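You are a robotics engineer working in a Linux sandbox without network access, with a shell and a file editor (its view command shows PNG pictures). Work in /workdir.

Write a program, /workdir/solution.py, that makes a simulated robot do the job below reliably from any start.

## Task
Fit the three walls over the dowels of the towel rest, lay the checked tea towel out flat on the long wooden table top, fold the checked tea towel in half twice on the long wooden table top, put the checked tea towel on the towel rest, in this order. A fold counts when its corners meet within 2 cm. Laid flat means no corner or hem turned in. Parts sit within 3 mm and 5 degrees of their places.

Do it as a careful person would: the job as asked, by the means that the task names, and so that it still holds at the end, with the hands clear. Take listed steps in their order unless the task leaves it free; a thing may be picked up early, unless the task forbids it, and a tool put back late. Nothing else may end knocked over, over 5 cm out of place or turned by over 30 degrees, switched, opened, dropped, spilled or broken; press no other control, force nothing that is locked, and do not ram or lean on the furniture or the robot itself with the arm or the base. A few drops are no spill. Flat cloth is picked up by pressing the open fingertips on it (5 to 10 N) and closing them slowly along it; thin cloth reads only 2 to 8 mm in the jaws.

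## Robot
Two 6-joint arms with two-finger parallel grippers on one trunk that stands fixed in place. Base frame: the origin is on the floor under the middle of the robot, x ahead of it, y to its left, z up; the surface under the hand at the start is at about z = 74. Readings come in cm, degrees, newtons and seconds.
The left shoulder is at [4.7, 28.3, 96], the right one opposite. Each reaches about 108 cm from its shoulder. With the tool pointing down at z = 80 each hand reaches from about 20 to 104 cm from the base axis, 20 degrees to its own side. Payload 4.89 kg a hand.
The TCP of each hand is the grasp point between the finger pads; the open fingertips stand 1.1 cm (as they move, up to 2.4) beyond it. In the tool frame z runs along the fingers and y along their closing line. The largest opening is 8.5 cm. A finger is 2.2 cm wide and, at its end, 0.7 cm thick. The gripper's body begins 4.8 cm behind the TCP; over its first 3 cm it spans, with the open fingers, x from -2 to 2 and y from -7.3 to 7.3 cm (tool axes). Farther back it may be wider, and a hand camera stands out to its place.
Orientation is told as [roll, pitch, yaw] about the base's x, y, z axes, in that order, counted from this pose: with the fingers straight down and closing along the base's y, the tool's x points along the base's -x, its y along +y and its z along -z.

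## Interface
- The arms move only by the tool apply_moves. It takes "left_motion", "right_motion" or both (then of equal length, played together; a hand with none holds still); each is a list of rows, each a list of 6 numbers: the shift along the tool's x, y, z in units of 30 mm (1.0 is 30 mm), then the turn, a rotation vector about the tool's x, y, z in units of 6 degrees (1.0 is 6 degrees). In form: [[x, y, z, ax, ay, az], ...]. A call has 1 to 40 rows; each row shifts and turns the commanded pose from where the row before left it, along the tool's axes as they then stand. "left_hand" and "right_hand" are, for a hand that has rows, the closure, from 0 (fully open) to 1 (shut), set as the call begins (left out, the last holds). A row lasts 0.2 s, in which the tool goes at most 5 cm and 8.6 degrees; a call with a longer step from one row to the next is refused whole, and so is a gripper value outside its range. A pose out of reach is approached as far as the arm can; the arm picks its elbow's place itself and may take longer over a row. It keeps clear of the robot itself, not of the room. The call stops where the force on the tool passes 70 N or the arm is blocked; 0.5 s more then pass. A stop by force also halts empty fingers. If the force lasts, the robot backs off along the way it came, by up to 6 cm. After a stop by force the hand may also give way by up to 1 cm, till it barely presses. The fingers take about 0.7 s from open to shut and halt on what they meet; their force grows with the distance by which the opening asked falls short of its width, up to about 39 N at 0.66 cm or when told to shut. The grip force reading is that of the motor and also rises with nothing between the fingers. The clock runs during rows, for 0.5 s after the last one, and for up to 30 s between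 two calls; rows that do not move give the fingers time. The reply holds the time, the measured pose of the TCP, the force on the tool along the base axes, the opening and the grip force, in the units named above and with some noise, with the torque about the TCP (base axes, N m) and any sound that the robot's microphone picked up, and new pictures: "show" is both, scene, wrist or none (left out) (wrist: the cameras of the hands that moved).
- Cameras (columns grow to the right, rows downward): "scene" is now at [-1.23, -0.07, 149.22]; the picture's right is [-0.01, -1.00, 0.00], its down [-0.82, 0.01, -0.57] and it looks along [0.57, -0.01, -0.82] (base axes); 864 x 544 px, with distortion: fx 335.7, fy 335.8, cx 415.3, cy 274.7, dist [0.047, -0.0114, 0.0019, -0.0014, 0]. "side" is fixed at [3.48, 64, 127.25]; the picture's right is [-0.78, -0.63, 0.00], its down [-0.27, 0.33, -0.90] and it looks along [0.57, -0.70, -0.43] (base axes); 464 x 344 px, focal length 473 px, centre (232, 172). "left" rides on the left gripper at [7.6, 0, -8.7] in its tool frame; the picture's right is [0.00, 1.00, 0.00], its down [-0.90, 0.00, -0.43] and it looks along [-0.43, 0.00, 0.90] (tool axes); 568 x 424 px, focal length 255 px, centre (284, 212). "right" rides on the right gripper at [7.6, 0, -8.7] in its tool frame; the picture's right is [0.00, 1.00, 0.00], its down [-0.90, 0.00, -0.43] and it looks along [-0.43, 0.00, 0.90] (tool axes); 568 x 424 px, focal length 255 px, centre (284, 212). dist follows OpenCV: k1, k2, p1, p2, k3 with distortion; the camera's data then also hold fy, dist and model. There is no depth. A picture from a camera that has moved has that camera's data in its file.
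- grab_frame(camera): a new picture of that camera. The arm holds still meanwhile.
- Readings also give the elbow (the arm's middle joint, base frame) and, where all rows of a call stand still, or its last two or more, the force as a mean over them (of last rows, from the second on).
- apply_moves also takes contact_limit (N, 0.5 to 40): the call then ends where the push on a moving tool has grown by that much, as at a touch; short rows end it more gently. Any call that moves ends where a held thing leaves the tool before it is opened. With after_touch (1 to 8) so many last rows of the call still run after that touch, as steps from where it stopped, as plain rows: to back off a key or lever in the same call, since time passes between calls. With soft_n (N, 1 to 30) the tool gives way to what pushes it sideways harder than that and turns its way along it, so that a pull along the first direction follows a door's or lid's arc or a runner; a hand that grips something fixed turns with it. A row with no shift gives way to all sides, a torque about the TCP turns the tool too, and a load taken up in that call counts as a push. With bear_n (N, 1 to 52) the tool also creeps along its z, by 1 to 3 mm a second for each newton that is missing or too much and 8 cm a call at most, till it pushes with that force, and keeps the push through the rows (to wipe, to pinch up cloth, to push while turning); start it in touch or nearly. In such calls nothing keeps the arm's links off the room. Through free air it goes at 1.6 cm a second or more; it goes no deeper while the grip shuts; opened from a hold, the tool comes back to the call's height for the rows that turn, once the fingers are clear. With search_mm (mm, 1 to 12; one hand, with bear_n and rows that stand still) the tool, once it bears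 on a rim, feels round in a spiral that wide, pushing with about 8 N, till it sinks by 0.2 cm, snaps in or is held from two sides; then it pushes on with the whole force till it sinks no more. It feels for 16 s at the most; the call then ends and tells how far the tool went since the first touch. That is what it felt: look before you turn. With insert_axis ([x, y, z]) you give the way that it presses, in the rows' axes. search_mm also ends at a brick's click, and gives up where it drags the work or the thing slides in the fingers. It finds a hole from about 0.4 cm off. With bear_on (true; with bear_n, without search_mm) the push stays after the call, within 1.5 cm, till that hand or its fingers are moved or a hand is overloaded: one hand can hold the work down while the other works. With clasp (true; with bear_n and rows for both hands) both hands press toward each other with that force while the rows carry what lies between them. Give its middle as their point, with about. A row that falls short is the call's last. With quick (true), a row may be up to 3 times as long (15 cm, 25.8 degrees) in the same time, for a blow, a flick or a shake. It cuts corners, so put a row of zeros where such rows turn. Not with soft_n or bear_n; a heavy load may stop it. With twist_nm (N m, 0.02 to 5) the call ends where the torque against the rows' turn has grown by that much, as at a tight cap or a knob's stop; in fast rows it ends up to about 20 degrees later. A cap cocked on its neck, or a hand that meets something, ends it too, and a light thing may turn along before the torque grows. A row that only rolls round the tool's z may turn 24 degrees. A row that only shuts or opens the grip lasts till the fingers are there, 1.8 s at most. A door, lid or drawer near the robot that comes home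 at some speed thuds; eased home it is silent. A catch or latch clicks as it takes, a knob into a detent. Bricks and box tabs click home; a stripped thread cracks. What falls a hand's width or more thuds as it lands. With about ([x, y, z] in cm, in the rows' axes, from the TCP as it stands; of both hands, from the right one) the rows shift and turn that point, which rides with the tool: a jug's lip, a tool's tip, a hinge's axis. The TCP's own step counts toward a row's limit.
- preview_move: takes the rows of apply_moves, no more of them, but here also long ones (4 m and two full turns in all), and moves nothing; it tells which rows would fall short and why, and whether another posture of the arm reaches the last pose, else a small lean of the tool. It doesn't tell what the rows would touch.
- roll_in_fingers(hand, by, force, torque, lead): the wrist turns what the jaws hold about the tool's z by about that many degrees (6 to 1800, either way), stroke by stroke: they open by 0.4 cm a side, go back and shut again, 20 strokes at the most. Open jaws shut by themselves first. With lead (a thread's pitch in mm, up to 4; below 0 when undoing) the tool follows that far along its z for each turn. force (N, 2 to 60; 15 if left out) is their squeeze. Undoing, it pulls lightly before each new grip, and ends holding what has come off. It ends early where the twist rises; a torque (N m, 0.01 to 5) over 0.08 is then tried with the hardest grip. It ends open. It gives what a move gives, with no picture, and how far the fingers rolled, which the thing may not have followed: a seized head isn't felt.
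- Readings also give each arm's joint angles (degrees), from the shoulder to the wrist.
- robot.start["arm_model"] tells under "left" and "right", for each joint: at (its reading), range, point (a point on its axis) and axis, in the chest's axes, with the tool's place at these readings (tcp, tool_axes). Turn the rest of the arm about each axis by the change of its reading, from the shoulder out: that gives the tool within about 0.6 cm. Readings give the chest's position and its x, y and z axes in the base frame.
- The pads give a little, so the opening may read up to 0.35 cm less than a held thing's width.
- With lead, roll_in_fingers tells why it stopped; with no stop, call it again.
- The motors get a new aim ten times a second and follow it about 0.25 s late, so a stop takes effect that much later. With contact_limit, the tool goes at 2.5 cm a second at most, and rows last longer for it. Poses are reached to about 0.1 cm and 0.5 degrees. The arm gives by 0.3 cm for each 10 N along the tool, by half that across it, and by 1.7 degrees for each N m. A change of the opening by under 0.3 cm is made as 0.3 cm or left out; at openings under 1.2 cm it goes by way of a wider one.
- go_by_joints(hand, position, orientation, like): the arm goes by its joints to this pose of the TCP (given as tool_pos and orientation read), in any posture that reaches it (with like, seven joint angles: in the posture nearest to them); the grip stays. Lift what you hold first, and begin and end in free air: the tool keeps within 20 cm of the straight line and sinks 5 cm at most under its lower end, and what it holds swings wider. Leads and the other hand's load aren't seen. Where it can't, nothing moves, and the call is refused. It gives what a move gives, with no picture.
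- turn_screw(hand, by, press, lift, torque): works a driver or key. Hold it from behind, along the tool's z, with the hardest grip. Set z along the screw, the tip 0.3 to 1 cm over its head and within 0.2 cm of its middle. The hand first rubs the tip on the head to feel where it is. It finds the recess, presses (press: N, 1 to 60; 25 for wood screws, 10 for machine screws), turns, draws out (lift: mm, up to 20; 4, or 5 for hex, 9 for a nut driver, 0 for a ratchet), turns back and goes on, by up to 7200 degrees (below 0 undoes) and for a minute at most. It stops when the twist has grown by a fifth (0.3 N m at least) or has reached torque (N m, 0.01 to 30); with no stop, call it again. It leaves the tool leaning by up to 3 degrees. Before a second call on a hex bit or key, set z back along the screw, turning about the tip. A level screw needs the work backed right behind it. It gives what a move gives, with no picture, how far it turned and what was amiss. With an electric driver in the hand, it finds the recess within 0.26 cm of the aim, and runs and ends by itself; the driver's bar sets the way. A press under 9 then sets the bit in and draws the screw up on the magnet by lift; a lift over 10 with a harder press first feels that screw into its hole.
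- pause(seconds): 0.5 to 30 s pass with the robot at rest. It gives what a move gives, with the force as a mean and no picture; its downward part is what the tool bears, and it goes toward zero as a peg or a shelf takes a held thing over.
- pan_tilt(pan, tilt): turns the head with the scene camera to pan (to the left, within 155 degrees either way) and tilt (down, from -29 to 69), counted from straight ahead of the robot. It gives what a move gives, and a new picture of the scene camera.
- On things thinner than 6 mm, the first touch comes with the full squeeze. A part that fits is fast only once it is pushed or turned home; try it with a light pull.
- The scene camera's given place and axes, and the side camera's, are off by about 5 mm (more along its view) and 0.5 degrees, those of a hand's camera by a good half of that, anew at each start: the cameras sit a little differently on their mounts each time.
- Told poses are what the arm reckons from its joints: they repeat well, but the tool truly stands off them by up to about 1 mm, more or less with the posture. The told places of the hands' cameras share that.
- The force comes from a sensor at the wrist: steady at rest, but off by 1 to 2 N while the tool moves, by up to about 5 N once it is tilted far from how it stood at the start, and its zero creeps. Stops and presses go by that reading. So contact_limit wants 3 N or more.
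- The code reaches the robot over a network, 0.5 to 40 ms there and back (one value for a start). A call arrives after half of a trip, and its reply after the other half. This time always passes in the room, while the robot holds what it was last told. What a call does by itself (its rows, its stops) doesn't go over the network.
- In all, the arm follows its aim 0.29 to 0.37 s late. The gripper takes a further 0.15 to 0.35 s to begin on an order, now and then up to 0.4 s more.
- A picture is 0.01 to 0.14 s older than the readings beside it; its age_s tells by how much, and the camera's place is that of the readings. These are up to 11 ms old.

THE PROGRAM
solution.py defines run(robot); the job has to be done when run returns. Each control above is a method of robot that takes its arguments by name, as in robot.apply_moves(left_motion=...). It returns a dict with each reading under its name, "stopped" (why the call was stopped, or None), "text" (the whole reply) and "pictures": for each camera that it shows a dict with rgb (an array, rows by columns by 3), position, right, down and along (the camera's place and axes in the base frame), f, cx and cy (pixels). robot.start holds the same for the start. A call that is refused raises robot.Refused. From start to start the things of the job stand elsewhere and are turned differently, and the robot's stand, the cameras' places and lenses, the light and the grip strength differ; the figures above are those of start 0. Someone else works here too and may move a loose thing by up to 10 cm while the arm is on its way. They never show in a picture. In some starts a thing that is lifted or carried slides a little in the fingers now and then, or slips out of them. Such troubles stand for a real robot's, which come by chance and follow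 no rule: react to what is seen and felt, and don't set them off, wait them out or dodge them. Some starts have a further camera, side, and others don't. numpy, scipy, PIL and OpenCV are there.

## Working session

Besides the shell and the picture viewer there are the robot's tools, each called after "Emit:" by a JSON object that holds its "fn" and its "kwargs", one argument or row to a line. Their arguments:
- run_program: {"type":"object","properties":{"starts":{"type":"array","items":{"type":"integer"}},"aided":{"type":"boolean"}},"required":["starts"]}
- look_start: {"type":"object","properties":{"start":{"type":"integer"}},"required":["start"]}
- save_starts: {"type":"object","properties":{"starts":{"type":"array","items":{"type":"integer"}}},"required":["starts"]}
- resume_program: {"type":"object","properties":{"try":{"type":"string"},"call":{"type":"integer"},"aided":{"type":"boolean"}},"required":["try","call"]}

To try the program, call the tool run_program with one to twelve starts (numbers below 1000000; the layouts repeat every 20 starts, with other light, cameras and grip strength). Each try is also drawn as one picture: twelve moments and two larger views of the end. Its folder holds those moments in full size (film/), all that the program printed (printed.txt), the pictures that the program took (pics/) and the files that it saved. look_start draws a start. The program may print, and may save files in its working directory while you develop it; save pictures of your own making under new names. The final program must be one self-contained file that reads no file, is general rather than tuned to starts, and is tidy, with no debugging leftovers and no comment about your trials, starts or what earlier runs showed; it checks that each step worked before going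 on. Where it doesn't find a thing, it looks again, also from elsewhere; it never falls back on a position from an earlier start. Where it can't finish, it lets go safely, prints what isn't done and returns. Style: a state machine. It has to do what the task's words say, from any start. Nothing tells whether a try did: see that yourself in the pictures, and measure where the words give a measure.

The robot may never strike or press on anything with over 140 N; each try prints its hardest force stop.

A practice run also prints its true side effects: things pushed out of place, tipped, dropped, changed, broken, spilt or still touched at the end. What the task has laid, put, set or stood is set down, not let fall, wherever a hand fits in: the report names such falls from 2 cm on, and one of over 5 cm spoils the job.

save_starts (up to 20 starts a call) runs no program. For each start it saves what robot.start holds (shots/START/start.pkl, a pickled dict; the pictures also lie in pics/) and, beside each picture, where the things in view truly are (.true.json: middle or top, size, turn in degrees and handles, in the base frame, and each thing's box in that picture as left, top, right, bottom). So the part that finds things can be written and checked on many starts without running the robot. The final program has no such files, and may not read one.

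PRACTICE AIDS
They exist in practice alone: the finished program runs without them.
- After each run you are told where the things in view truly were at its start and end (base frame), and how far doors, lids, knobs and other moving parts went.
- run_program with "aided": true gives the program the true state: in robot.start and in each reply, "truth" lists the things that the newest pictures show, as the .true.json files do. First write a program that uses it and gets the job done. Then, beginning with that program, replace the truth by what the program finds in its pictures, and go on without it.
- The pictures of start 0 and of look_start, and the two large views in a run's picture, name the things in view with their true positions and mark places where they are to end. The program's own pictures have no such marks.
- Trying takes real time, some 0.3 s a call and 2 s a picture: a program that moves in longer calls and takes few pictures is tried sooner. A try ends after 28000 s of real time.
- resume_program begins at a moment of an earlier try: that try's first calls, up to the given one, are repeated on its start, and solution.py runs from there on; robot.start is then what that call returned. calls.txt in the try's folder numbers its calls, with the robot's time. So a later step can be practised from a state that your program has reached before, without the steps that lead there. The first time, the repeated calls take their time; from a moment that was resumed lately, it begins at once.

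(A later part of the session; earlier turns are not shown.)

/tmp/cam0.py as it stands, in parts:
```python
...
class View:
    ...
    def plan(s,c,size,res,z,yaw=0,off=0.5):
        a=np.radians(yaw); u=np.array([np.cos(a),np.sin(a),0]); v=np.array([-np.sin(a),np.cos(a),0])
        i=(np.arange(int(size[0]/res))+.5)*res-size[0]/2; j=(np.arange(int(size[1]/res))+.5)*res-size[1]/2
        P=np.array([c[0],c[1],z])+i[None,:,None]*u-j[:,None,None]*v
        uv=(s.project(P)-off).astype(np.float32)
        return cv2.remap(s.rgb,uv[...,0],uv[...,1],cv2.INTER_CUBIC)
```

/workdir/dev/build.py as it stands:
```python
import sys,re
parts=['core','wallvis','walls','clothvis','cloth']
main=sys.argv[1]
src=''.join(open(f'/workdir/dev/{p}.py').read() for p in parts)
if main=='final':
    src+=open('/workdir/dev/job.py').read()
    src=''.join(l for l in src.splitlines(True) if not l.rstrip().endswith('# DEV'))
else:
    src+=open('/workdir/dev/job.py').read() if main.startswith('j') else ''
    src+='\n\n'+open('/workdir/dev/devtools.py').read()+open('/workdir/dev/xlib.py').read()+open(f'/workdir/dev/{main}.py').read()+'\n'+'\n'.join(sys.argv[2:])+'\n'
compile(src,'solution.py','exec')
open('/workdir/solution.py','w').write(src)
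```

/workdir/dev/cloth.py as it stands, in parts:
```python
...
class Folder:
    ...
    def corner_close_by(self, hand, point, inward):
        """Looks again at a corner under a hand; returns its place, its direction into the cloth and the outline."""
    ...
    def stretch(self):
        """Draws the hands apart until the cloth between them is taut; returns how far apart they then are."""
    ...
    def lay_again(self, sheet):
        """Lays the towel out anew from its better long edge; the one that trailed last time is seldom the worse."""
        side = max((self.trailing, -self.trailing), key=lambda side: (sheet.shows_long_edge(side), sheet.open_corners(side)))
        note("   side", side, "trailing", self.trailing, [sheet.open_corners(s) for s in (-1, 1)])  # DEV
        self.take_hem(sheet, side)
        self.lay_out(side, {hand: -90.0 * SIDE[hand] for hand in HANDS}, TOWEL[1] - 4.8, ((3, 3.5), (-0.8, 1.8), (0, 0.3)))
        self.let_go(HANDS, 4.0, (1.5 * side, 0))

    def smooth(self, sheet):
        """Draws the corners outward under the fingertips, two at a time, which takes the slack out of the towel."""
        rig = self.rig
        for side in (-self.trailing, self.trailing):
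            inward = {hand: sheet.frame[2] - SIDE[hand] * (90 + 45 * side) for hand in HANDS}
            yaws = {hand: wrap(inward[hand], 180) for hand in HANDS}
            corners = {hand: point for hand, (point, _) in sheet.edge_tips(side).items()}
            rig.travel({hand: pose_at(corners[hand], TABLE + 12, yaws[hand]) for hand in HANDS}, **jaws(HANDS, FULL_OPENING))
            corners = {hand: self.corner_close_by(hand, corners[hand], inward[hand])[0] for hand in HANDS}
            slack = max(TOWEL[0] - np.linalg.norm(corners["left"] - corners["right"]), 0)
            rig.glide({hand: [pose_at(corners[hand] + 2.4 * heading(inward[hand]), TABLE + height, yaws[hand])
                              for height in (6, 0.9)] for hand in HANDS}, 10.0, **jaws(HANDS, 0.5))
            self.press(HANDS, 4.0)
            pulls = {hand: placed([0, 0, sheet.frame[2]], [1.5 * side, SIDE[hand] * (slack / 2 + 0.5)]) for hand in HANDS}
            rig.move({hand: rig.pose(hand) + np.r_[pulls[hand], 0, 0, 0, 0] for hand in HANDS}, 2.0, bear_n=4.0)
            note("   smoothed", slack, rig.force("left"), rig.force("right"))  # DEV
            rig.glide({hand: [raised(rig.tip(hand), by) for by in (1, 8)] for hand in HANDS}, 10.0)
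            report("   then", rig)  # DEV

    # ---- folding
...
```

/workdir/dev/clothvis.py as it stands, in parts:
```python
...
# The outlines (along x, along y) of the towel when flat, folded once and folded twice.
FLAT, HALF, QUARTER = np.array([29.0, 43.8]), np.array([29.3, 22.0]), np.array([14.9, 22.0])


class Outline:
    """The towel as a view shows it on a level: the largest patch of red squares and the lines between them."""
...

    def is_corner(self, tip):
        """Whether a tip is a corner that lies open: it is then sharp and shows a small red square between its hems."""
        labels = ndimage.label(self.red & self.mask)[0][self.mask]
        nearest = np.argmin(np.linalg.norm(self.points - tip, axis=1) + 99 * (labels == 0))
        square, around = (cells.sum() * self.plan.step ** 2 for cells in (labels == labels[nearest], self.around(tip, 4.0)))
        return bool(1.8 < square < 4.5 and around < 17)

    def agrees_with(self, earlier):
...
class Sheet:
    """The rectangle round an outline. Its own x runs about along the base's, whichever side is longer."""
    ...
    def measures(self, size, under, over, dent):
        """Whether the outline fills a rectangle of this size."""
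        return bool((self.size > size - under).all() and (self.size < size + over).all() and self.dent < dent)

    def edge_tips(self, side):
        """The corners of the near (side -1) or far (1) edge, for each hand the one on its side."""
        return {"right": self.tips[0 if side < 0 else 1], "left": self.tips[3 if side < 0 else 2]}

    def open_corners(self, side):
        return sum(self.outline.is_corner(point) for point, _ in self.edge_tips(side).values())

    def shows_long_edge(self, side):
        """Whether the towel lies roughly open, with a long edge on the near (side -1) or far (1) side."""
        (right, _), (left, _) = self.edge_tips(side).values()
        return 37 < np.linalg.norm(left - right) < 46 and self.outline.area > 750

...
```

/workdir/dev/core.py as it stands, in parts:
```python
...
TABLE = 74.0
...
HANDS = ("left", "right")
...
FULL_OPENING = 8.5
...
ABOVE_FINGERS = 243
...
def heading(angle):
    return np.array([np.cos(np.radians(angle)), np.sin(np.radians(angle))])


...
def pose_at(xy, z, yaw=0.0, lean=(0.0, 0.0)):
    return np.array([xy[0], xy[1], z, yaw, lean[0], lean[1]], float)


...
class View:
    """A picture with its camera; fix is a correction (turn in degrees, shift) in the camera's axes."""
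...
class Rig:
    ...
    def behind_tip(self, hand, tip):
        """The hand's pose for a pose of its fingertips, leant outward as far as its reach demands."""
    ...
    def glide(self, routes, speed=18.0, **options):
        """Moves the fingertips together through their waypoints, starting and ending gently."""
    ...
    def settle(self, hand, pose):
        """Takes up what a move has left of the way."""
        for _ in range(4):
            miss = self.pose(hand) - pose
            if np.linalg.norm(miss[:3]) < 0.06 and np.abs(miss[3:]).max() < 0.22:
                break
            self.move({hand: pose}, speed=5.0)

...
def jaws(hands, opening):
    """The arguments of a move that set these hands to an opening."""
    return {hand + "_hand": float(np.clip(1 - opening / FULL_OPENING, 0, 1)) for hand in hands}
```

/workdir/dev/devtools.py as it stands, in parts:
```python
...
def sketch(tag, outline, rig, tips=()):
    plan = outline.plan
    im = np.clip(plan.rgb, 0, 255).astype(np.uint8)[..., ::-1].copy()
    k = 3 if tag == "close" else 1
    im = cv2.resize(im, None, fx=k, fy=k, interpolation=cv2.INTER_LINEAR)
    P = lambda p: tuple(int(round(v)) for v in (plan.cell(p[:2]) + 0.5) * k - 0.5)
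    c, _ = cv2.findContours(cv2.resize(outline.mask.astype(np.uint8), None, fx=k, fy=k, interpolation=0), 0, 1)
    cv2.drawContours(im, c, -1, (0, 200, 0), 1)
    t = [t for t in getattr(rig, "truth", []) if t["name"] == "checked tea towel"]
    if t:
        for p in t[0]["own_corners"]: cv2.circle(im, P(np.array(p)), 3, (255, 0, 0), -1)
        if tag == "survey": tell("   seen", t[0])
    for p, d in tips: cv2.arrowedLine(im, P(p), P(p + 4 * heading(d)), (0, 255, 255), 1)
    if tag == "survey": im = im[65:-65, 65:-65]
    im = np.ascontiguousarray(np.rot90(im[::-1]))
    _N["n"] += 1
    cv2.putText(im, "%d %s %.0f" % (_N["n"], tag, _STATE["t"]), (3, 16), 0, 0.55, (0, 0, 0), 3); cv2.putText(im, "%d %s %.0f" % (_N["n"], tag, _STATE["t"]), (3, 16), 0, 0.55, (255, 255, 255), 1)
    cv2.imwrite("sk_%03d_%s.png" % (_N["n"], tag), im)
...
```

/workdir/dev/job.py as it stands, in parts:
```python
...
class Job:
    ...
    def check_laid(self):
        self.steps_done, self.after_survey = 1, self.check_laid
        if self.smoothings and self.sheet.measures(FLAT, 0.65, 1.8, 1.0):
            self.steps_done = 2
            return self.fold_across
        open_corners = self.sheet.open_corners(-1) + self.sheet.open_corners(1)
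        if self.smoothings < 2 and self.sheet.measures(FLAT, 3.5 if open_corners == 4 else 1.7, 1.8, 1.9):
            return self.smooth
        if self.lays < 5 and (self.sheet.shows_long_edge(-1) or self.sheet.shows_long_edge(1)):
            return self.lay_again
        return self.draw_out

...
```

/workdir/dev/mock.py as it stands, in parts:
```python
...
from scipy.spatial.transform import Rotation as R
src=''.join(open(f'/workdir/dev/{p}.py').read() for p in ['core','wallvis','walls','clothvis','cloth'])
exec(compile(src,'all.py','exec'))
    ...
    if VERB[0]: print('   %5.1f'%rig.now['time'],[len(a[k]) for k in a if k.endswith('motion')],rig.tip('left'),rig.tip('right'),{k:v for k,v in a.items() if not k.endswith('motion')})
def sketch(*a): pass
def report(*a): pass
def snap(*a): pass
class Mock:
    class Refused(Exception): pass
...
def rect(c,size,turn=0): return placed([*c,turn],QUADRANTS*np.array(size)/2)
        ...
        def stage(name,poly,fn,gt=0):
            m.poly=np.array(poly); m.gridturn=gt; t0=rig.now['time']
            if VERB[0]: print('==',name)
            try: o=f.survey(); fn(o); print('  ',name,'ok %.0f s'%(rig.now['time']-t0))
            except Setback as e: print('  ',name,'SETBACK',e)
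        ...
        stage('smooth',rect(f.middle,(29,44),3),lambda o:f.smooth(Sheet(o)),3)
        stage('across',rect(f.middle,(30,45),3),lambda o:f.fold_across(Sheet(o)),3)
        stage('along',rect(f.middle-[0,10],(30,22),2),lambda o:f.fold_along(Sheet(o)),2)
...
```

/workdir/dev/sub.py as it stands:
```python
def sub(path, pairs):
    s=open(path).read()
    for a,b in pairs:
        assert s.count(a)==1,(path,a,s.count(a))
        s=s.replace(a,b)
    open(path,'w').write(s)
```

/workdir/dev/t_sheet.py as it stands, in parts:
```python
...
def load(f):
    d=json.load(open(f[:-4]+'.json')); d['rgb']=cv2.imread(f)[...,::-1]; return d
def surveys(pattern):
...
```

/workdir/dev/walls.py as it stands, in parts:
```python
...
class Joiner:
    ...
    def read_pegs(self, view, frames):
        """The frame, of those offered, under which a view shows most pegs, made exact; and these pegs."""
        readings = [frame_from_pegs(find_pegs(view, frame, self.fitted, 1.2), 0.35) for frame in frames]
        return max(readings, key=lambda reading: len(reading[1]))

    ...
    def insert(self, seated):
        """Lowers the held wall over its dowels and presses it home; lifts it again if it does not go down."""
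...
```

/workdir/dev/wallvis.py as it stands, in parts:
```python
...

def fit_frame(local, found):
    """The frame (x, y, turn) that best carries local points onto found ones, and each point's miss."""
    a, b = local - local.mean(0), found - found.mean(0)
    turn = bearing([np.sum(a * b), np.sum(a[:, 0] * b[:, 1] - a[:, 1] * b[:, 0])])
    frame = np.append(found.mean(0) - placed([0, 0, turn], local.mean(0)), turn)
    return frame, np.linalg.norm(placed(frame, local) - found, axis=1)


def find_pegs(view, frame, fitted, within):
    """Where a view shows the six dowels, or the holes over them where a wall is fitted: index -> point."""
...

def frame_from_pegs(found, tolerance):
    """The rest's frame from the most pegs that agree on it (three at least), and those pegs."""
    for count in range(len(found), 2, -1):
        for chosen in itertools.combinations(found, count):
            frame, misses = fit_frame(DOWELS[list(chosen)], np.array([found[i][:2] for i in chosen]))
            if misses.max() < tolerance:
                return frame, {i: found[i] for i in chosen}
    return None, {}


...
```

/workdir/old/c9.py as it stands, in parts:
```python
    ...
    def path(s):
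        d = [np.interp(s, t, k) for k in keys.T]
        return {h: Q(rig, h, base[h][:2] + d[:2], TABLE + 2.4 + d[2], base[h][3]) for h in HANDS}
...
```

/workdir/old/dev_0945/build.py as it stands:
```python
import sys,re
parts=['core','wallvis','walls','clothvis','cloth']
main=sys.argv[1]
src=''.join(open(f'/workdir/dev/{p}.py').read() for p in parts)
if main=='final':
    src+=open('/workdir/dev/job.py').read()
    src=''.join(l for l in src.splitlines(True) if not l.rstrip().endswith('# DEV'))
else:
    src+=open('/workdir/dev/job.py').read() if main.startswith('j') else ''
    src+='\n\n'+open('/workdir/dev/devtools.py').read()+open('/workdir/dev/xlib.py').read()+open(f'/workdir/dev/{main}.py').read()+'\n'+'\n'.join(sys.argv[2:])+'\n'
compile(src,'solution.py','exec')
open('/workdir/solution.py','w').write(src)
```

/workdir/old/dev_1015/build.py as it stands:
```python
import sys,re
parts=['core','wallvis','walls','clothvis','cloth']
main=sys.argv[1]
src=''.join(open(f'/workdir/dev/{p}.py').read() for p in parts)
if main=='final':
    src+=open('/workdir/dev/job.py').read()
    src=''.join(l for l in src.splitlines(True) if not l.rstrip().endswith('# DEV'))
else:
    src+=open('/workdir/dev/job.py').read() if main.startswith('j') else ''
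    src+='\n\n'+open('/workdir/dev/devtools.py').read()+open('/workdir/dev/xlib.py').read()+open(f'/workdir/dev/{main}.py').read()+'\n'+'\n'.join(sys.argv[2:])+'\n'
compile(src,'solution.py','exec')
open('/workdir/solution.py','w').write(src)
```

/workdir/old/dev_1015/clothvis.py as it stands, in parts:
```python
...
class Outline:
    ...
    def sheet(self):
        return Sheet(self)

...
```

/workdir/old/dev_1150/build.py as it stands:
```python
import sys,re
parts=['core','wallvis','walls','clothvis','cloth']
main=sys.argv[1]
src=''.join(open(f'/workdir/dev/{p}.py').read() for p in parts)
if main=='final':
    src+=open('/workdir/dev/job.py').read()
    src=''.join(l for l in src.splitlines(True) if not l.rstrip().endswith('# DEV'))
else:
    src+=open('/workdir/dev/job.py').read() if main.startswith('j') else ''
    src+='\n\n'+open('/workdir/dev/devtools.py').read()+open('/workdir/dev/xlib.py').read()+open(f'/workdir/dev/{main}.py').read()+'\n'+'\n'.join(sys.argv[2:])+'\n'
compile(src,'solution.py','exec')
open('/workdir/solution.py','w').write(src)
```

View /workdir/v/a.png

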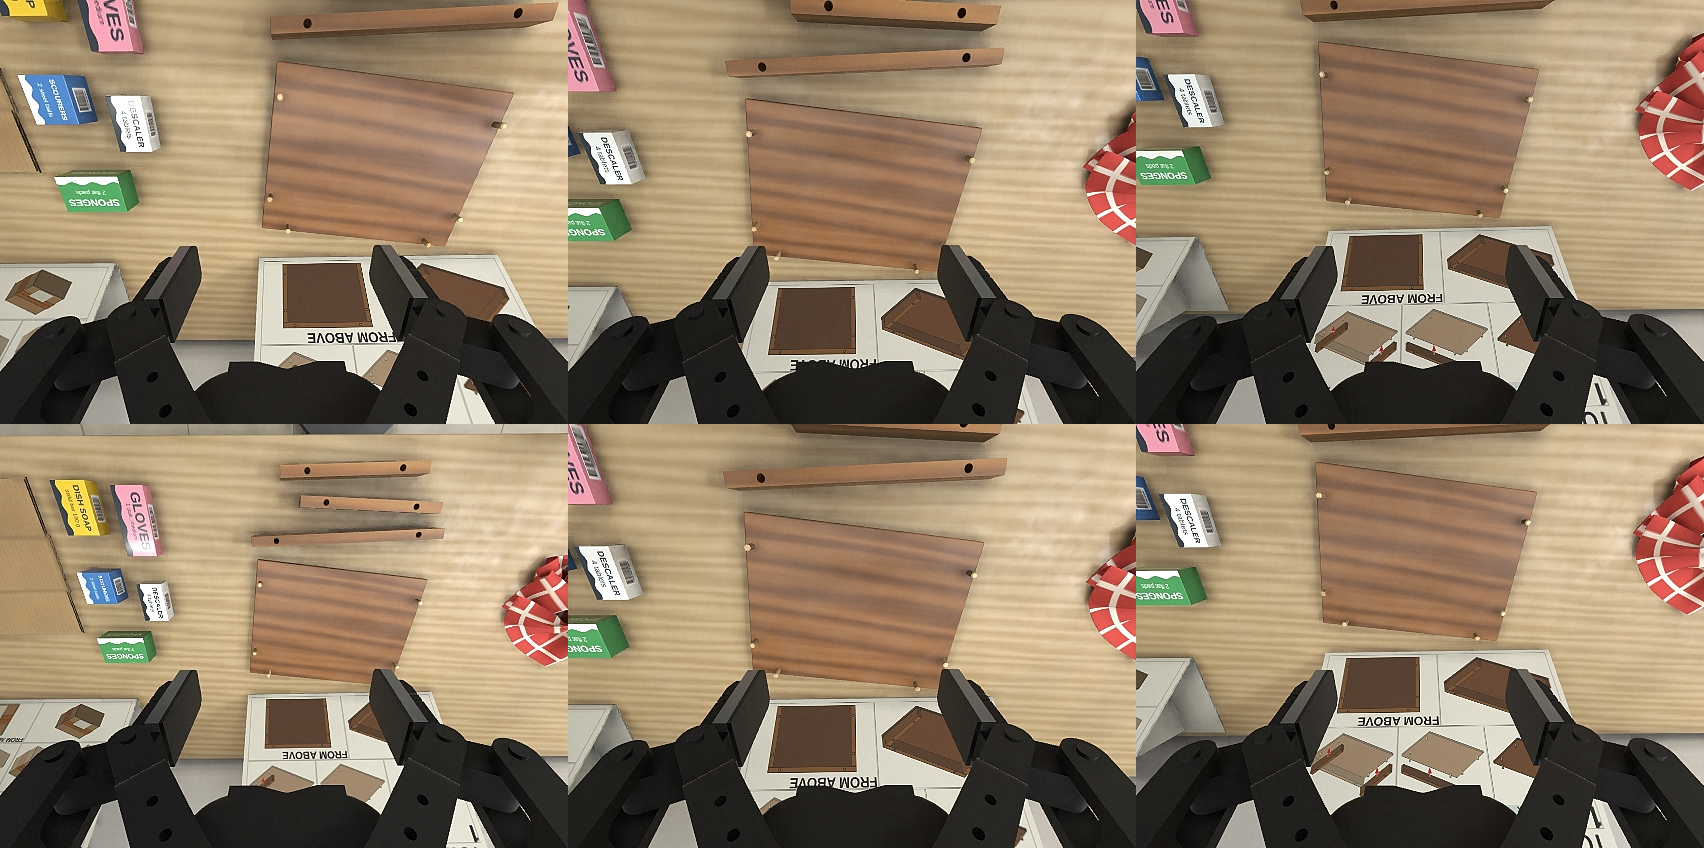

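```bash
cd /workdir; cat > /tmp/e.py <<'E'
import sys; sys.path.insert(0,'/workdir/dev')
from sub import sub
sub('/workdir/dev/wallvis.py',[('''def fit_frame(local, found):
    """The frame (x, y, turn) that best carries local points onto found ones, and each point's miss."""
    a, b = local - local.mean(0), found - found.mean(0)
''','''def fit_frame(local, found, stretch):
    """The frame (x, y, turn) that best carries local points onto found ones, and each point's miss.

    The found points may lie wider or closer by the share stretch.
    """
    a, b = local - local.mean(0), found - found.mean(0)
    local = local * np.clip(np.linalg.norm(b) / np.linalg.norm(a), 1 - stretch, 1 + stretch)
'''),
('def frame_from_pegs(found, tolerance):','def frame_from_pegs(found, tolerance, stretch=0.0):'),
('np.array([found[i][:2] for i in chosen]))','np.array([found[i][:2] for i in chosen]), stretch)')])
sub('/workdir/dev/walls.py',[('frame_from_pegs(find_pegs(view, frame, self.fitted, 1.2), 0.35)','frame_from_pegs(find_pegs(view, frame, self.fitted, 1.6), 0.35, 0.05)')])
sub('/workdir/dev/clothvis.py',[('''    def is_corner(self, tip):
        """Whether a tip is a corner that lies open: it is then sharp and shows a small red square between its hems."""
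        labels = ndimage.label(self.red & self.mask)[0][self.mask]
        nearest = np.argmin(np.linalg.norm(self.points - tip, axis=1) + 99 * (labels == 0))
        square, around = (cells.sum() * self.plan.step ** 2 for cells in (labels == labels[nearest], self.around(tip, 4.0)))
        return bool(1.8 < square < 4.5 and around < 17)
''','''    def is_blunt(self, tip):
        return self.around(tip, 4.0).sum() * self.plan.step ** 2 > 17

    def corner_state(self, tip):
        """How a corner lies, by its angle and by the small red square between its hems."""
        labels = ndimage.label(self.red & self.mask)[0][self.mask]
        nearest = np.argmin(np.linalg.norm(self.points - tip, axis=1) + 99 * (labels == 0))
        square = np.sum(labels == labels[nearest]) * self.plan.step ** 2
        return TURNED_IN if square > 4.8 or self.is_blunt(tip) else PUCKERED if square < 1.8 else OPEN
'''),
('''np.array([14.9, 22.0])
''','''np.array([14.9, 22.0])
TURNED_IN, PUCKERED, OPEN = range(3)
'''),
('''    def open_corners(self, side):
        return sum(self.outline.is_corner(point) for point, _ in self.edge_tips(side).values())
''','''    def corner_states(self, side):
        return [self.outline.corner_state(point) for point, _ in self.edge_tips(side).values()]
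''')])
sub('/workdir/dev/cloth.py',[
('''        side = max((self.trailing, -self.trailing), key=lambda side: (sheet.shows_long_edge(side), sheet.open_corners(side)))
        note("   side", side, "trailing", self.trailing, [sheet.open_corners(s) for s in (-1, 1)])  # DEV
''','''        side = max((self.trailing, -self.trailing),
                   key=lambda side: (sheet.shows_long_edge(side), sum(sheet.corner_states(side))))
        note("   side", side, "trailing", self.trailing, [sheet.corner_states(s) for s in (-1, 1)])  # DEV
'''),
('''    def smooth(self, sheet):''','''    def brush_open(self, hand, corner, inward, yaw):
        """Looks at a corner and, if it is blunt, brushes outward over it, which throws a dog-ear open.

        Returns where the corner then is.
        """
        corner, _, close = self.corner_close_by(hand, corner, inward)
        if not close.is_blunt(corner):
            return corner
        way = [pose_at(corner + inside * heading(inward), TABLE + height, yaw)
               for inside, height in ((4.2, 3), (4.2, 0.45), (-1, 0.45), (-1, 3), (0, 12))]
        self.rig.glide({hand: way[:2]}, 10.0, **jaws([hand], 0.5))
        self.rig.settle(hand, self.rig.behind_tip(hand, way[1]))
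        self.rig.glide({hand: way[2:4]}, 5.0)
        self.rig.glide({hand: way[4]}, 14.0, **jaws([hand], FULL_OPENING))
        note("   brushed", hand)  # DEV
        return self.corner_close_by(hand, corner, inward)[0]

    def smooth(self, sheet):'''),
('''            corners = {hand: self.corner_close_by(hand, corners[hand], inward[hand])[0] for hand in HANDS}
''','''            corners = {hand: self.brush_open(hand, corners[hand], inward[hand], yaws[hand]) for hand in HANDS}
'''),
('''            report("   then", rig)  # DEV
''',''),
])
sub('/workdir/dev/job.py',[
('''        open_corners = self.sheet.open_corners(-1) + self.sheet.open_corners(1)
        if self.smoothings < 2 and self.sheet.measures(FLAT, 3.5 if open_corners == 4 else 1.7, 1.8, 1.9):
            return self.smooth
''','''        only_wrinkled = (self.sheet.measures(FLAT, np.array([3.3, 2.0]), 1.8, 3.5)
                         and TURNED_IN not in self.sheet.corner_states(-1) + self.sheet.corner_states(1))
        if self.smoothings < 2 and (only_wrinkled or self.sheet.measures(FLAT, 1.2, 1.8, 1.9)):
            return self.smooth
''')])
sub('/workdir/dev/devtools.py',[("for p, d in tips: cv2.arrowedLine(im, P(p), P(p + 4 * heading(d)), (0, 255, 255), 1)","for p, d in tips: cv2.arrowedLine(im, P(p), P(p[:2] + 4 * heading(d)), (0, 255, 255), 1)")])
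sub('/workdir/dev/mock.py',[('''def sketch(*a): pass
def report(*a): pass
def snap(*a): pass
''','''import os; os.makedirs('/tmp/mock',exist_ok=True); os.chdir('/tmp/mock'); os.system('rm -f /tmp/mock/sk_*')
_n,_t=note,trace
exec(open('/workdir/dev/devtools.py').read())
note,trace=_n,_t
'''),
("        stage('across'","        P=rect(f.middle,(29,44),3); P=np.vstack([P[0]+[0,2.5],P[0]+[2.5,0],P[1:]]); stage('brush',P,lambda o:f.smooth(Sheet(o)),3)\n        stage('across'")])
E
python3 /tmp/e.py; python3 dev/mock.py 0,10; cat > /tmp/t.py <<'E'
import sys; sys.path.insert(0,'/workdir/dev')
from t_sheet import *
d='/workdir/runs/043_start78'
out=[]
for f in sorted(glob.glob(d+'/pics/*right.png'))[:45]:
    v=View(load(f)); fr=np.array([65.6,-14.6,-96.0])
    out.append([len(frame_from_pegs(find_pegs(v,x,set(),1.6),0.35,0.05)[1]) for x in (fr,fr+[0,0,180])])
print(out)
S=surveys('043_start*')+[(a,t,View(p,rows=ABOVE_FINGERS),K,o) for a,t,p,K,o in pickle.load(open('/workdir/v/surveys_042a.pkl','rb'))+pickle.load(open('/workdir/v/surveys_042.pkl','rb'))]
last=None
for name,t,v,K,o in S:
    if o<0.7 or (name,o)==last: continue
    last=(name,o); ol=Outline(v,K[:,:2].mean(0),64)
    if ol.area<700: continue
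    sh=Sheet(ol); st=sh.corner_states(-1)+sh.corner_states(1)
    d=[np.linalg.norm(K[:,:2]-c,axis=1).min() for s in (-1,1) for c,_ in sh.edge_tips(s).values()]
    print(name[-2:],t,o,sh.size,'%.1f'%sh.dent,st,np.array(d),'SMOOTH' if (sh.measures(FLAT,np.array([3.3,2]),1.8,3.5) and 0 not in st) or sh.measures(FLAT,1.2,1.8,1.9) else '')
E
python3 /tmp/t.py
```

```text
0 edge 27.875 middle [51.67 21.75] rest [ 59.5 -20.5 -85. ]
   draw ok 31 s
   diag ok 54 s
   open ok 43 s
   again ok 40 s
   again+ ok 39 s
   smooth ok 29 s
   brush ok 34 s
   across ok 29 s
   along ok 40 s
   put ok 42 s
10 edge 49.575 middle [68.8  27.25] rest [ 80.9 -15.   84. ]
   draw ok 31 s
   diag ok 55 s
   open ok 40 s
   again ok 40 s
   again+ ok 42 s
   smooth ok 31 s
   brush ok 36 s
   across ok 30 s
   along ok 40 s
   put ok 43 s
[[5, 0], [5, 0], [6, 3], [5, 0], [6, 0], [6, 3], [5, 0], [6, 0], [6, 3], [4, 0], [6, 0], [6, 3], [6, 0], [6, 0], [6, 3], [6, 3], [6, 0], [6, 3], [6, 4], [6, 0], [6, 3], [5, 0], [6, 3], [5, 3], [6, 0], [6, 3], [5, 0], [6, 0], [6, 3], [4, 3], [6, 0], [6, 3], [6, 0], [6, 0], [6, 3], [6, 3], [6, 0], [6, 3], [6, 3], [6, 0], [6, 3], [6, 0], [6, 3], [5, 0], [4, 0]]
61 454.2 0.95 [28.8 43.7] 1.7 [2, 0, 2, 2] [0.6 0.8 0.4 0.5] SMOOTH
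61 491.2 1.0 [29.3 44.4] 1.6 [2, 0, 2, 2] [0.5 1.1 0.5 0.4] SMOOTH
64 352.7 0.91 [28.7 43.1] 3.3 [2, 2, 0, 0] [0.3 0.4 2.  0.6] 
64 582.2 0.89 [28.6 42.2] 2.9 [0, 2, 1, 2] [1.2 0.6 0.7 0.7] 
66 615.0 0.91 [27.8 43.7] 2.1 [2, 2, 1, 2] [0.4 0.7 0.6 0.6] SMOOTH
66 853.9 0.88 [28.1 42. ] 3.2 [2, 0, 1, 1] [0.6 1.  0.8 0.6] 
70 342.2 0.82 [27.8 42.8] 5.9 [2, 2, 2, 2] [0.4 0.5 1.3 0.3] 
70 572.3 0.79 [28.2 41.1] 5.7 [0, 2, 1, 2] [7.7 0.5 1.7 0.7] 
77 422.6 0.72 [27.6 35.3] 2.9 [2, 0, 1, 0] [0.6 5.3 0.3 1.3] 
77 595.2 0.86 [27.9 42. ] 6.7 [2, 0, 2, 2] [0.4 2.8 0.5 0.7] 
78 533.4 0.9 [28.8 42.5] 2.6 [2, 2, 2, 0] [0.2 0.5 0.7 0.3] 
78 753.8 0.88 [28.4 41.8] 3.3 [0, 2, 1, 1] [1.8 0.5 0.8 1.5] 
40 405.4 0.77 [27.9 39.5] 7.8 [0, 2, 1, 2] [3.2 0.2 1.2 0.3] 
40 444.2 0.83 [27.1 41.7] 2.6 [1, 2, 0, 2] [3.2 0.6 3.1 0.1] 
40 485.7 0.82 [27.9 39. ] 2.7 [0, 2, 0, 1] [3.2 0.4 3.7 0.6] 
40 824.6 0.88 [27.9 41.7] 4.5 [0, 2, 0, 2] [2.8 0.5 4.5 0.5] 
40 871.7 0.8 [26.7 42. ] 3.8 [1, 1, 2, 0] [0.5 0.9 0.7 1. ] 
41 709.8 0.85 [28.9 41.9] 8.1 [2, 2, 1, 2] [9.  0.7 0.6 0.6] 
41 752.5 0.9 [27.8 43.5] 2.9 [0, 2, 1, 2] [1.2 0.6 0.9 0.7] 
41 843.5 0.95 [28.6 43.5] 1.0 [2, 2, 2, 2] [0.3 0.6 0.5 0.7] SMOOTH
41 879.6 1.0 [29.4 44.4] 0.7 [2, 2, 2, 2] [0.3 0.6 0.5 0.8] SMOOTH
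42 349.8 0.93 [28.3 42.8] 1.7 [2, 2, 2, 1] [0.5 0.8 0.7 0.3] SMOOTH
42 380.9 0.98 [28.8 44. ] 0.8 [2, 2, 2, 2] [0.3 0.9 0.7 0.6] SMOOTH
42 619.8 0.79 [23.7 43. ] 2.3 [0, 0, 1, 0] [0.5 0.8 4.6 2.5] 
42 679.2 0.75 [24.  42.5] 3.1 [2, 0, 0, 0] [0.2 0.9 2.8 0.7] 
42 733.8 0.86 [25.9 42. ] 2.5 [0, 0, 2, 1] [0.4 1.  3.2 1.3] 
42 783.0 0.77 [24.4 43. ] 4.4 [2, 1, 0, 0] [0.4 3.8 2.5 1.1] 
42 836.2 0.93 [27.6 43.6] 2.4 [2, 2, 0, 1] [0.2 0.9 4.  0.9] 
46 414.2 0.9 [28.6 43.3] 7.5 [2, 2, 2, 2] [1.2 0.3 0.7 0.9] 
46 464.3 0.93 [28.  43.2] 1.5 [2, 1, 2, 2] [0.5 0.5 0.7 0.9] SMOOTH
46 497.9 1.0 [29.2 44.2] 0.6 [2, 2, 2, 2] [0.5 0.2 0.7 0.9] SMOOTH
46 902.8 0.83 [27.9 40.1] 5.4 [2, 0, 1, 1] [0.2 2.7 0.7 1.5] 
59 456.0 0.86 [27.6 42.3] 3.7 [2, 2, 1, 1] [0.9 0.3 0.8 2.1] 
59 495.7 0.96 [28.5 43.1] 1.0 [2, 2, 2, 2] [0.8 0.1 1.1 0.9] SMOOTH
59 528.5 1.0 [29.2 44. ] 0.7 [2, 2, 2, 2] [0.8 0.2 1.3 0.9] SMOOTH
59 767.5 0.96 [28.5 43.3] 1.4 [2, 2, 2, 2] [0.9 0.2 1.  1. ] SMOOTH
59 803.3 1.0 [28.9 43.9] 0.8 [2, 2, 2, 2] [0.8 0.2 1.2 1.1] SMOOTH
```

```bash
cd /workdir; python3 dev/build.py j1
```

```text
(no output)
```

Emit:
{"fn": "run_program", "kwargs": {
  "starts": [81,83,86,90,97,98],
  "aided": true
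}}

```text
start 81: the program ran to its end; ended at 859 s after 451 calls; force stops 0; side effects: none; picture: runs/044_start81/film.png
truly, at the start (base frame, cm): towel rest middle [50.6, -16.2, 75.5], turned -89.0 degrees; long wall middle [33.7, -23.0, 75.8], turned -84.0 degrees; short wall middle [27.5, -26.2, 75.8], turned -91.0 degrees; short wall middle [22.8, -29.7, 75.8], turned -90.0 degrees; checked tea towel middle [49.0, 15.9, 76.1], its own corners [[47.9, 25.1, 76.9], [43.0, 11.6, 74.1], [45.2, 6.5, 75.9], [58.1, 23.8, 74.1]], 23% lying open; long wooden table top top [54.0, 5.0, 74.0], turned 90.0 degrees; towel rest top [49.7, -16.2, 75.2], turned -89.0 degrees; towel rest leaflet middle [76.7, -14.4, 87.3], turned -87.0 degrees; descaler box middle [44.5, -53.0, 75.4], turned 0.0 degrees; sponge box middle [54.0, -60.5, 75.8], turned -90.0 degrees; scourer box middle [41.5, -61.5, 75.9], turned 0.0 degrees
truly, at the end (base frame, cm): towel rest middle [50.7, -16.2, 75.5], turned -89.0 degrees; long wall middle [61.8, -16.0, 77.0], turned -89.0 degrees; short wall middle [49.5, -1.5, 77.0], turned 1.0 degrees; short wall middle [50.1, -31.1, 77.0], turned 1.0 degrees; checked tea towel middle [44.6, 15.9, 75.3], its own corners [[58.4, 33.4, 74.1], [46.7, 14.7, 75.4], [37.1, 8.5, 75.8], [50.7, 31.6, 76.8]], 31% lying open; long wooden table top top [54.0, 5.0, 74.0], turned 90.0 degrees; towel rest top [49.8, -16.3, 75.2], turned -89.0 degrees; cutlery cup middle [53.5, 62.5, 78.3], turned -90.0 degrees; drying peg middle [53.5, 69.4, 77.4], turned -90.0 degrees; glass tier middle [39.0, 69.8, 76.1], turned -90.0 degrees; descaler box middle [44.5, -53.0, 75.4], turned 0.0 degrees; glove box middle [31.0, -53.0, 75.3],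 turned 0.0 degrees; drying peg middle [53.5, 75.2, 77.4], turned -90.0 degrees; scourer box middle [41.5, -61.5, 75.9], turned 0.0 degrees; sponge box middle [54.0, -60.5, 75.8], turned -90.0 degrees
truly, parts that move: brown carton left top flap turns from 90 (shut) to 0 (open) degrees: 0 at the start, 0 to 0 on the way, 0 at the end; brown carton left wall turns from 90 (shut) to 0 (open) degrees: 2 at the start, 2 to 2 on the way, 2 at the end; brown carton front top flap turns from 90 (shut) to 0 (open) degrees: 0 at the start, 0 to 0 on the way, 0 at the end
Setback in smooth: the left hand's move ended early: out of reach
Setback in smooth: the left hand's move ended early: out of reach
Not done: laying the towel flat, the first fold, the second fold, putting the towel on the rest

start 83: the program ran to its end; ended at 879 s after 466 calls; force stops 0; side effects: none; picture: runs/044_start83/film.png
truly, at the start (base frame, cm): towel rest middle [60.5, -26.1, 75.5], turned -96.0 degrees; long wall middle [43.3, -20.0, 75.8], turned -86.0 degrees; short wall middle [38.8, -23.5, 75.8], turned -90.0 degrees; short wall middle [35.3, -10.6, 75.8], turned -90.0 degrees; checked tea towel middle [56.3, 18.1, 76.2], its own corners [[55.3, 29.5, 75.6], [46.8, 13.1, 74.3], [51.5, 11.2, 78.1], [66.6, 22.8, 74.1]], 26% lying open; long wooden table top top [64.0, 5.0, 74.0], turned 90.0 degrees; towel rest top [59.6, -26.0, 75.2], turned -96.0 degrees; towel rest leaflet middle [86.4, -16.8, 87.3], turned -93.0 degrees; descaler box middle [54.5, -53.0, 75.4], turned 0.0 degrees; glove box middle [41.0, -53.0, 75.3], turned 0.0 degrees; sponge box middle [64.0, -60.5, 75.8], turned -90.0 degrees; scourer box middle [51.5, -61.5, 75.9], turned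 0.0 degrees
truly, at the end (base frame, cm): towel rest middle [60.4, -26.3, 75.5], turned -96.0 degrees; long wall middle [71.4, -27.4, 77.0], turned -96.0 degrees; short wall middle [61.0, -11.5, 77.0], turned -6.0 degrees; short wall middle [58.0, -40.9, 77.0], turned -6.0 degrees; checked tea towel middle [57.1, 15.9, 74.2], its own corners [[71.7, 38.2, 74.1], [69.9, -5.8, 74.1], [42.4, -6.8, 74.1], [44.8, 35.7, 74.1]], 98% lying open; long wooden table top top [64.0, 5.0, 74.0], turned 90.0 degrees; towel rest top [59.5, -26.2, 75.2], turned -96.0 degrees; glove box middle [41.0, -53.0, 75.3], turned 0.0 degrees; glass tier middle [49.0, 69.8, 76.1], turned -90.0 degrees; cutlery cup middle [63.5, 62.5, 78.3], turned -90.0 degrees; descaler box middle [54.5, -53.0, 75.4], turned 0.0 degrees; drying peg middle [63.5, 69.4, 77.4], turned -90.0 degrees; dish soap box middle [39.0, -61.5, 75.5], turned 0.0 degrees; scourer box middle [51.5, -61.5, 75.9], turned 0.0 degrees
truly, parts that move: brown carton left wall turns from 90 (shut) to 0 (open) degrees: 2 at the start, 2 to 2 on the way, 2 at the end; brown carton left bottom flap turns from 90 (shut) to 0 (open) degrees: 0 at the start, 0 to 0 on the way, 0 at the end; brown carton left top flap turns from 90 (shut) to 0 (open) degrees: 0 at the start, 0 to 0 on the way, 0 at the end
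Setback in smooth: the towel is not where it was seen
Setback in open_out: the towel slipped out of the fingers
Not done: laying the towel flat, the first fold, the second fold, putting the towel on the rest

start 86: the program ran to its end; ended at 867 s after 467 calls; force stops 0; side effects: none; picture: runs/044_start86/film.png
truly, at the start (base frame, cm): towel rest middle [63.9, -26.7, 75.5], turned 89.0 degrees; long wall middle [47.6, -37.3, 75.8], turned -88.0 degrees; short wall middle [43.0, -41.1, 75.8], turned -88.0 degrees; short wall middle [38.4, -35.5, 75.8], turned -85.0 degrees; checked tea towel middle [67.5, 4.6, 76.2], its own corners [[68.3, 15.1, 76.2], [57.4, 0.4, 74.1], [62.6, -2.1, 76.3], [78.1, 10.3, 74.1]], 27% lying open; long wooden table top top [69.0, -10.0, 74.0], turned 90.0 degrees; towel rest top [64.7, -26.7, 75.2], turned 89.0 degrees; descaler box middle [59.5, -68.0, 75.4], turned 0.0 degrees; glove box middle [46.0, -68.0, 75.3], turned 0.0 degrees; towel rest leaflet middle [88.5, -17.5, 87.3], turned -90.0 degrees; scourer box middle [56.5, -76.5, 75.9], turned 0.0 degrees; sponge box middle [69.0, -75.5, 75.8], turned -90.0 degrees; cutlery cup middle [68.5, 47.5, 78.3], turned -90.0 degrees
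truly, at the end (base frame, cm): towel rest middle [63.9, -26.7, 75.5], turned 89.0 degrees; long wall middle [52.8, -26.5, 77.0], turned -91.0 degrees; short wall middle [64.5, -41.5, 77.0], turned -1.0 degrees; short wall middle [65.1, -11.9, 77.0], turned -1.0 degrees; checked tea towel middle [61.0, 16.4, 74.2], its own corners [[76.0, -5.7, 74.8], [72.0, 37.5, 74.1], [46.4, 38.9, 74.1], [47.0, -5.3, 74.9]], 100% lying open; long wooden table top top [69.0, -10.0, 74.0], turned 90.0 degrees; towel rest top [64.8, -26.7, 75.2], turned 89.0 degrees; glass tier middle [54.0, 54.8, 76.1], turned -90.0 degrees; cutlery cup middle [68.5, 47.5, 78.3], turned -90.0 degrees; drying peg middle [68.5, 54.4, 77.4], turned -90.0 degrees; corner cap middle [40.0, 74.9, 75.1], turned -90.0 degrees; drying peg middle [68.5, 60.2, 77.4], turned -90.0 degrees; corner cap middle [45.5, 77.9, 75.1], turned -90.0 degrees; drying peg middle [68.5, 66.0, 77.4], turned -90.0 degrees
truly, parts that move: brown carton left bottom flap turns from 90 (shut) to 0 (open) degrees: 0 at the start, 0 to 0 on the way, 0 at the end; brown carton left wall turns from 90 (shut) to 0 (open) degrees: 2 at the start, 2 to 2 on the way, 2 at the end
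Setback in lay_again: the fingers jammed on the table
Setback in smooth: the towel is not where it was seen
Not done: laying the towel flat, the first fold, the second fold, putting the towel on the rest

start 90: the program ran to its end; ended at 668 s after 366 calls; force stops 0; side effects: none; picture: runs/044_start90/film.png
truly, at the start (base frame, cm): towel rest middle [80.9, -15.0, 75.5], turned 84.0 degrees; long wall middle [62.3, -25.8, 75.8], turned -90.0 degrees; short wall middle [58.5, -27.5, 75.8], turned -89.0 degrees; short wall middle [52.4, -21.6, 75.8], turned -91.0 degrees; checked tea towel middle [73.9, 22.5, 76.0], its own corners [[74.0, 32.3, 76.0], [69.5, 17.6, 74.1], [70.0, 14.9, 77.4], [84.1, 29.0, 74.1]], 23% lying open; long wooden table top top [84.0, 5.0, 74.0], turned 90.0 degrees; towel rest top [81.8, -15.1, 75.2], turned 84.0 degrees; glove box middle [61.0, -53.0, 75.3], turned 0.0 degrees; descaler box middle [74.5, -53.0, 75.4], turned 0.0 degrees; dish soap box middle [59.0, -61.5, 75.5], turned 0.0 degrees
truly, at the end (base frame, cm): towel rest middle [81.0, -15.0, 75.5], turned 84.0 degrees; long wall middle [69.9, -13.8, 77.0], turned -96.0 degrees; short wall middle [80.4, -29.8, 77.0], turned -6.0 degrees; short wall middle [83.4, -0.3, 77.0], turned -6.0 degrees; checked tea towel middle [80.8, -14.0, 75.6], its own corners [[88.0, -4.1, 75.8], [87.5, -3.8, 76.4], [86.0, -2.8, 75.3], [86.3, -5.8, 75.3]], 26% lying open; long wooden table top top [84.0, 5.0, 74.0], turned 90.0 degrees; towel rest top [81.9, -15.1, 75.2], turned 84.0 degrees; glove box middle [61.0, -53.0, 75.3], turned 0.0 degrees
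truly, parts that move: brown carton left bottom flap turns from 90 (shut) to 0 (open) degrees: 0 at the start, 0 to 0 on the way, 0 at the end; brown carton front bottom flap turns from 90 (shut) to 0 (open) degrees: 0 at the start, 0 to 0 on the way, 0 at the end; brown carton left wall turns from 90 (shut) to 0 (open) degrees: 2 at the start, 2 to 2 on the way, 2 at the end
Setback in fit_wall: the right hand's move ended early: stopped in row 7 (right hand): the held thing left the tool; the commanded pose is now the measured one
The job is done.

start 97: the program ran to its end; ended at 865 s after 460 calls; force stops 0; side effects: none; picture: runs/044_start97/film.png
truly, at the start (base frame, cm): towel rest middle [61.2, -32.3, 75.5], turned -85.0 degrees; long wall middle [44.8, -16.6, 75.8], turned -89.0 degrees; short wall middle [37.0, -18.2, 75.8], turned -90.0 degrees; short wall middle [32.9, -29.7, 75.8], turned 85.0 degrees; checked tea towel middle [56.9, 17.1, 76.0], its own corners [[52.3, 27.0, 75.1], [52.9, 11.3, 74.1], [53.8, 8.8, 76.4], [62.3, 24.3, 74.1]], 29% lying open; long wooden table top top [64.0, 5.0, 74.0], turned 90.0 degrees; towel rest top [60.3, -32.4, 75.2], turned -85.0 degrees; descaler box middle [54.5, -53.0, 75.4], turned 0.0 degrees; glove box middle [41.0, -53.0, 75.3], turned 0.0 degrees; towel rest leaflet middle [86.3, -21.4, 87.3], turned -90.0 degrees; scourer box middle [51.5, -61.5, 75.9], turned 0.0 degrees
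truly, at the end (base frame, cm): towel rest middle [61.2, -32.3, 75.5], turned -85.0 degrees; long wall middle [72.3, -31.3, 77.0], turned -85.0 degrees; short wall middle [59.0, -17.6, 77.0], turned 5.0 degrees; short wall middle [61.7, -47.2, 77.0], turned -175.0 degrees; checked tea towel middle [51.4, 1.8, 74.4], its own corners [[57.0, 13.0, 74.4], [57.8, 12.4, 74.7], [57.6, 12.7, 74.8], [57.1, 12.7, 75.8]], 27% lying open; long wooden table top top [64.0, 5.0, 74.0], turned 90.0 degrees; towel rest top [60.3, -32.4, 75.2], turned -85.0 degrees; glove box middle [41.0, -53.0, 75.3], turned 0.0 degrees; glass tier middle [49.0, 69.8, 76.1], turned -90.0 degrees; cutlery cup middle [63.5, 62.5, 78.3], turned -90.0 degrees; descaler box middle [54.5, -53.0, 75.4], turned 0.0 degrees; drying peg middle [63.5, 69.4, 77.4], turned -90.0 degrees; dish soap box middle [39.0, -61.5, 75.5], turned 0.0 degrees; scourer box middle [51.5, -61.5, 75.9], turned 0.0 degrees
truly, parts that move: brown carton left wall turns from 90 (shut) to 0 (open) degrees: 2 at the start, 2 to 2 on the way, 2 at the end; brown carton left bottom flap turns from 90 (shut) to 0 (open) degrees: 0 at the start, 0 to 0 on the way, 0 at the end; brown carton left top flap turns from 90 (shut) to 0 (open) degrees: 0 at the start, 0 to 0 on the way, 0 at the end; brown carton front top flap turns from 90 (shut) to 0 (open) degrees: 0 at the start, 0 to 0 on the way, 0 at the end
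Not done: the second fold, putting the towel on the rest

start 98: the program ran to its end; ended at 857 s after 446 calls; force stops 0; side effects: none; picture: runs/044_start98/film.png
truly, at the start (base frame, cm): towel rest middle [65.9, -14.5, 75.5], turned -97.0 degrees; long wall middle [48.4, -13.6, 75.8], turned -88.0 degrees; short wall middle [43.6, -10.4, 75.8], turned -93.0 degrees; short wall middle [39.0, -13.4, 75.8], turned -89.0 degrees; checked tea towel middle [60.2, 29.7, 76.2], its own corners [[64.4, 39.2, 74.8], [51.6, 28.5, 74.1], [54.0, 23.3, 76.3], [68.9, 29.5, 74.1]], 27% lying open; long wooden table top top [69.0, 10.0, 74.0], turned 90.0 degrees; towel rest top [65.0, -14.4, 75.2], turned -97.0 degrees; descaler box middle [59.5, -48.0, 75.4], turned 0.0 degrees; glove box middle [46.0, -48.0, 75.3], turned 0.0 degrees; scourer box middle [56.5, -56.5, 75.9], turned 0.0 degrees; sponge box middle [69.0, -55.5, 75.8], turned -90.0 degrees; dish soap box middle [44.0, -56.5, 75.5], turned 0.0 degrees; towel rest leaflet middle [91.6, -11.1, 87.3], turned -89.0 degrees; cutlery cup middle [68.5, 67.5, 78.3], turned -90.0 degrees
truly, at the end (base frame, cm): towel rest middle [65.9, -14.5, 75.5], turned -97.0 degrees; long wall middle [76.9, -15.8, 77.0], turned -97.0 degrees; short wall middle [66.8, 0.3, 77.0], turned -7.0 degrees; short wall middle [63.3, -29.1, 77.0], turned -7.0 degrees; checked tea towel middle [62.9, 27.4, 74.2], its own corners [[49.3, 5.1, 74.1], [48.6, 49.9, 74.1], [74.5, 49.4, 74.1], [76.4, 7.8, 74.1]], 91% lying open; long wooden table top top [69.0, 10.0, 74.0], turned 90.0 degrees; towel rest top [65.0, -14.4, 75.2], turned -97.0 degrees; glove box middle [46.0, -48.0, 75.3], turned 0.0 degrees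; descaler box middle [59.5, -48.0, 75.4], turned 0.0 degrees; dish soap box middle [44.0, -56.5, 75.5], turned 0.0 degrees; scourer box middle [56.5, -56.5, 75.9], turned 0.0 degrees; glass tier middle [54.0, 74.8, 76.1], turned -90.0 degrees; cutlery cup middle [68.5, 67.5, 78.3], turned -90.0 degrees
truly, parts that move: brown carton left bottom flap turns from 90 (shut) to 0 (open) degrees: 0 at the start, 0 to 0 on the way, 0 at the end; brown carton left wall turns from 90 (shut) to 0 (open) degrees: 2 at the start, 2 to 2 on the way, 2 at the end; brown carton front bottom flap turns from 90 (shut) to 0 (open) degrees: 0 at the start, 0 to 0 on the way, 0 at the end; brown carton left top flap turns from 90 (shut) to 0 (open) degrees: 0 at the start, 0 to 0 on the way, 0 at the end; brown carton front top flap turns from 90 (shut) to 0 (open) degrees: 0 at the start, 0 to 0 on the way, 0 at the end
Not done: laying the towel flat, the first fold, the second fold, putting the towel on the rest
```

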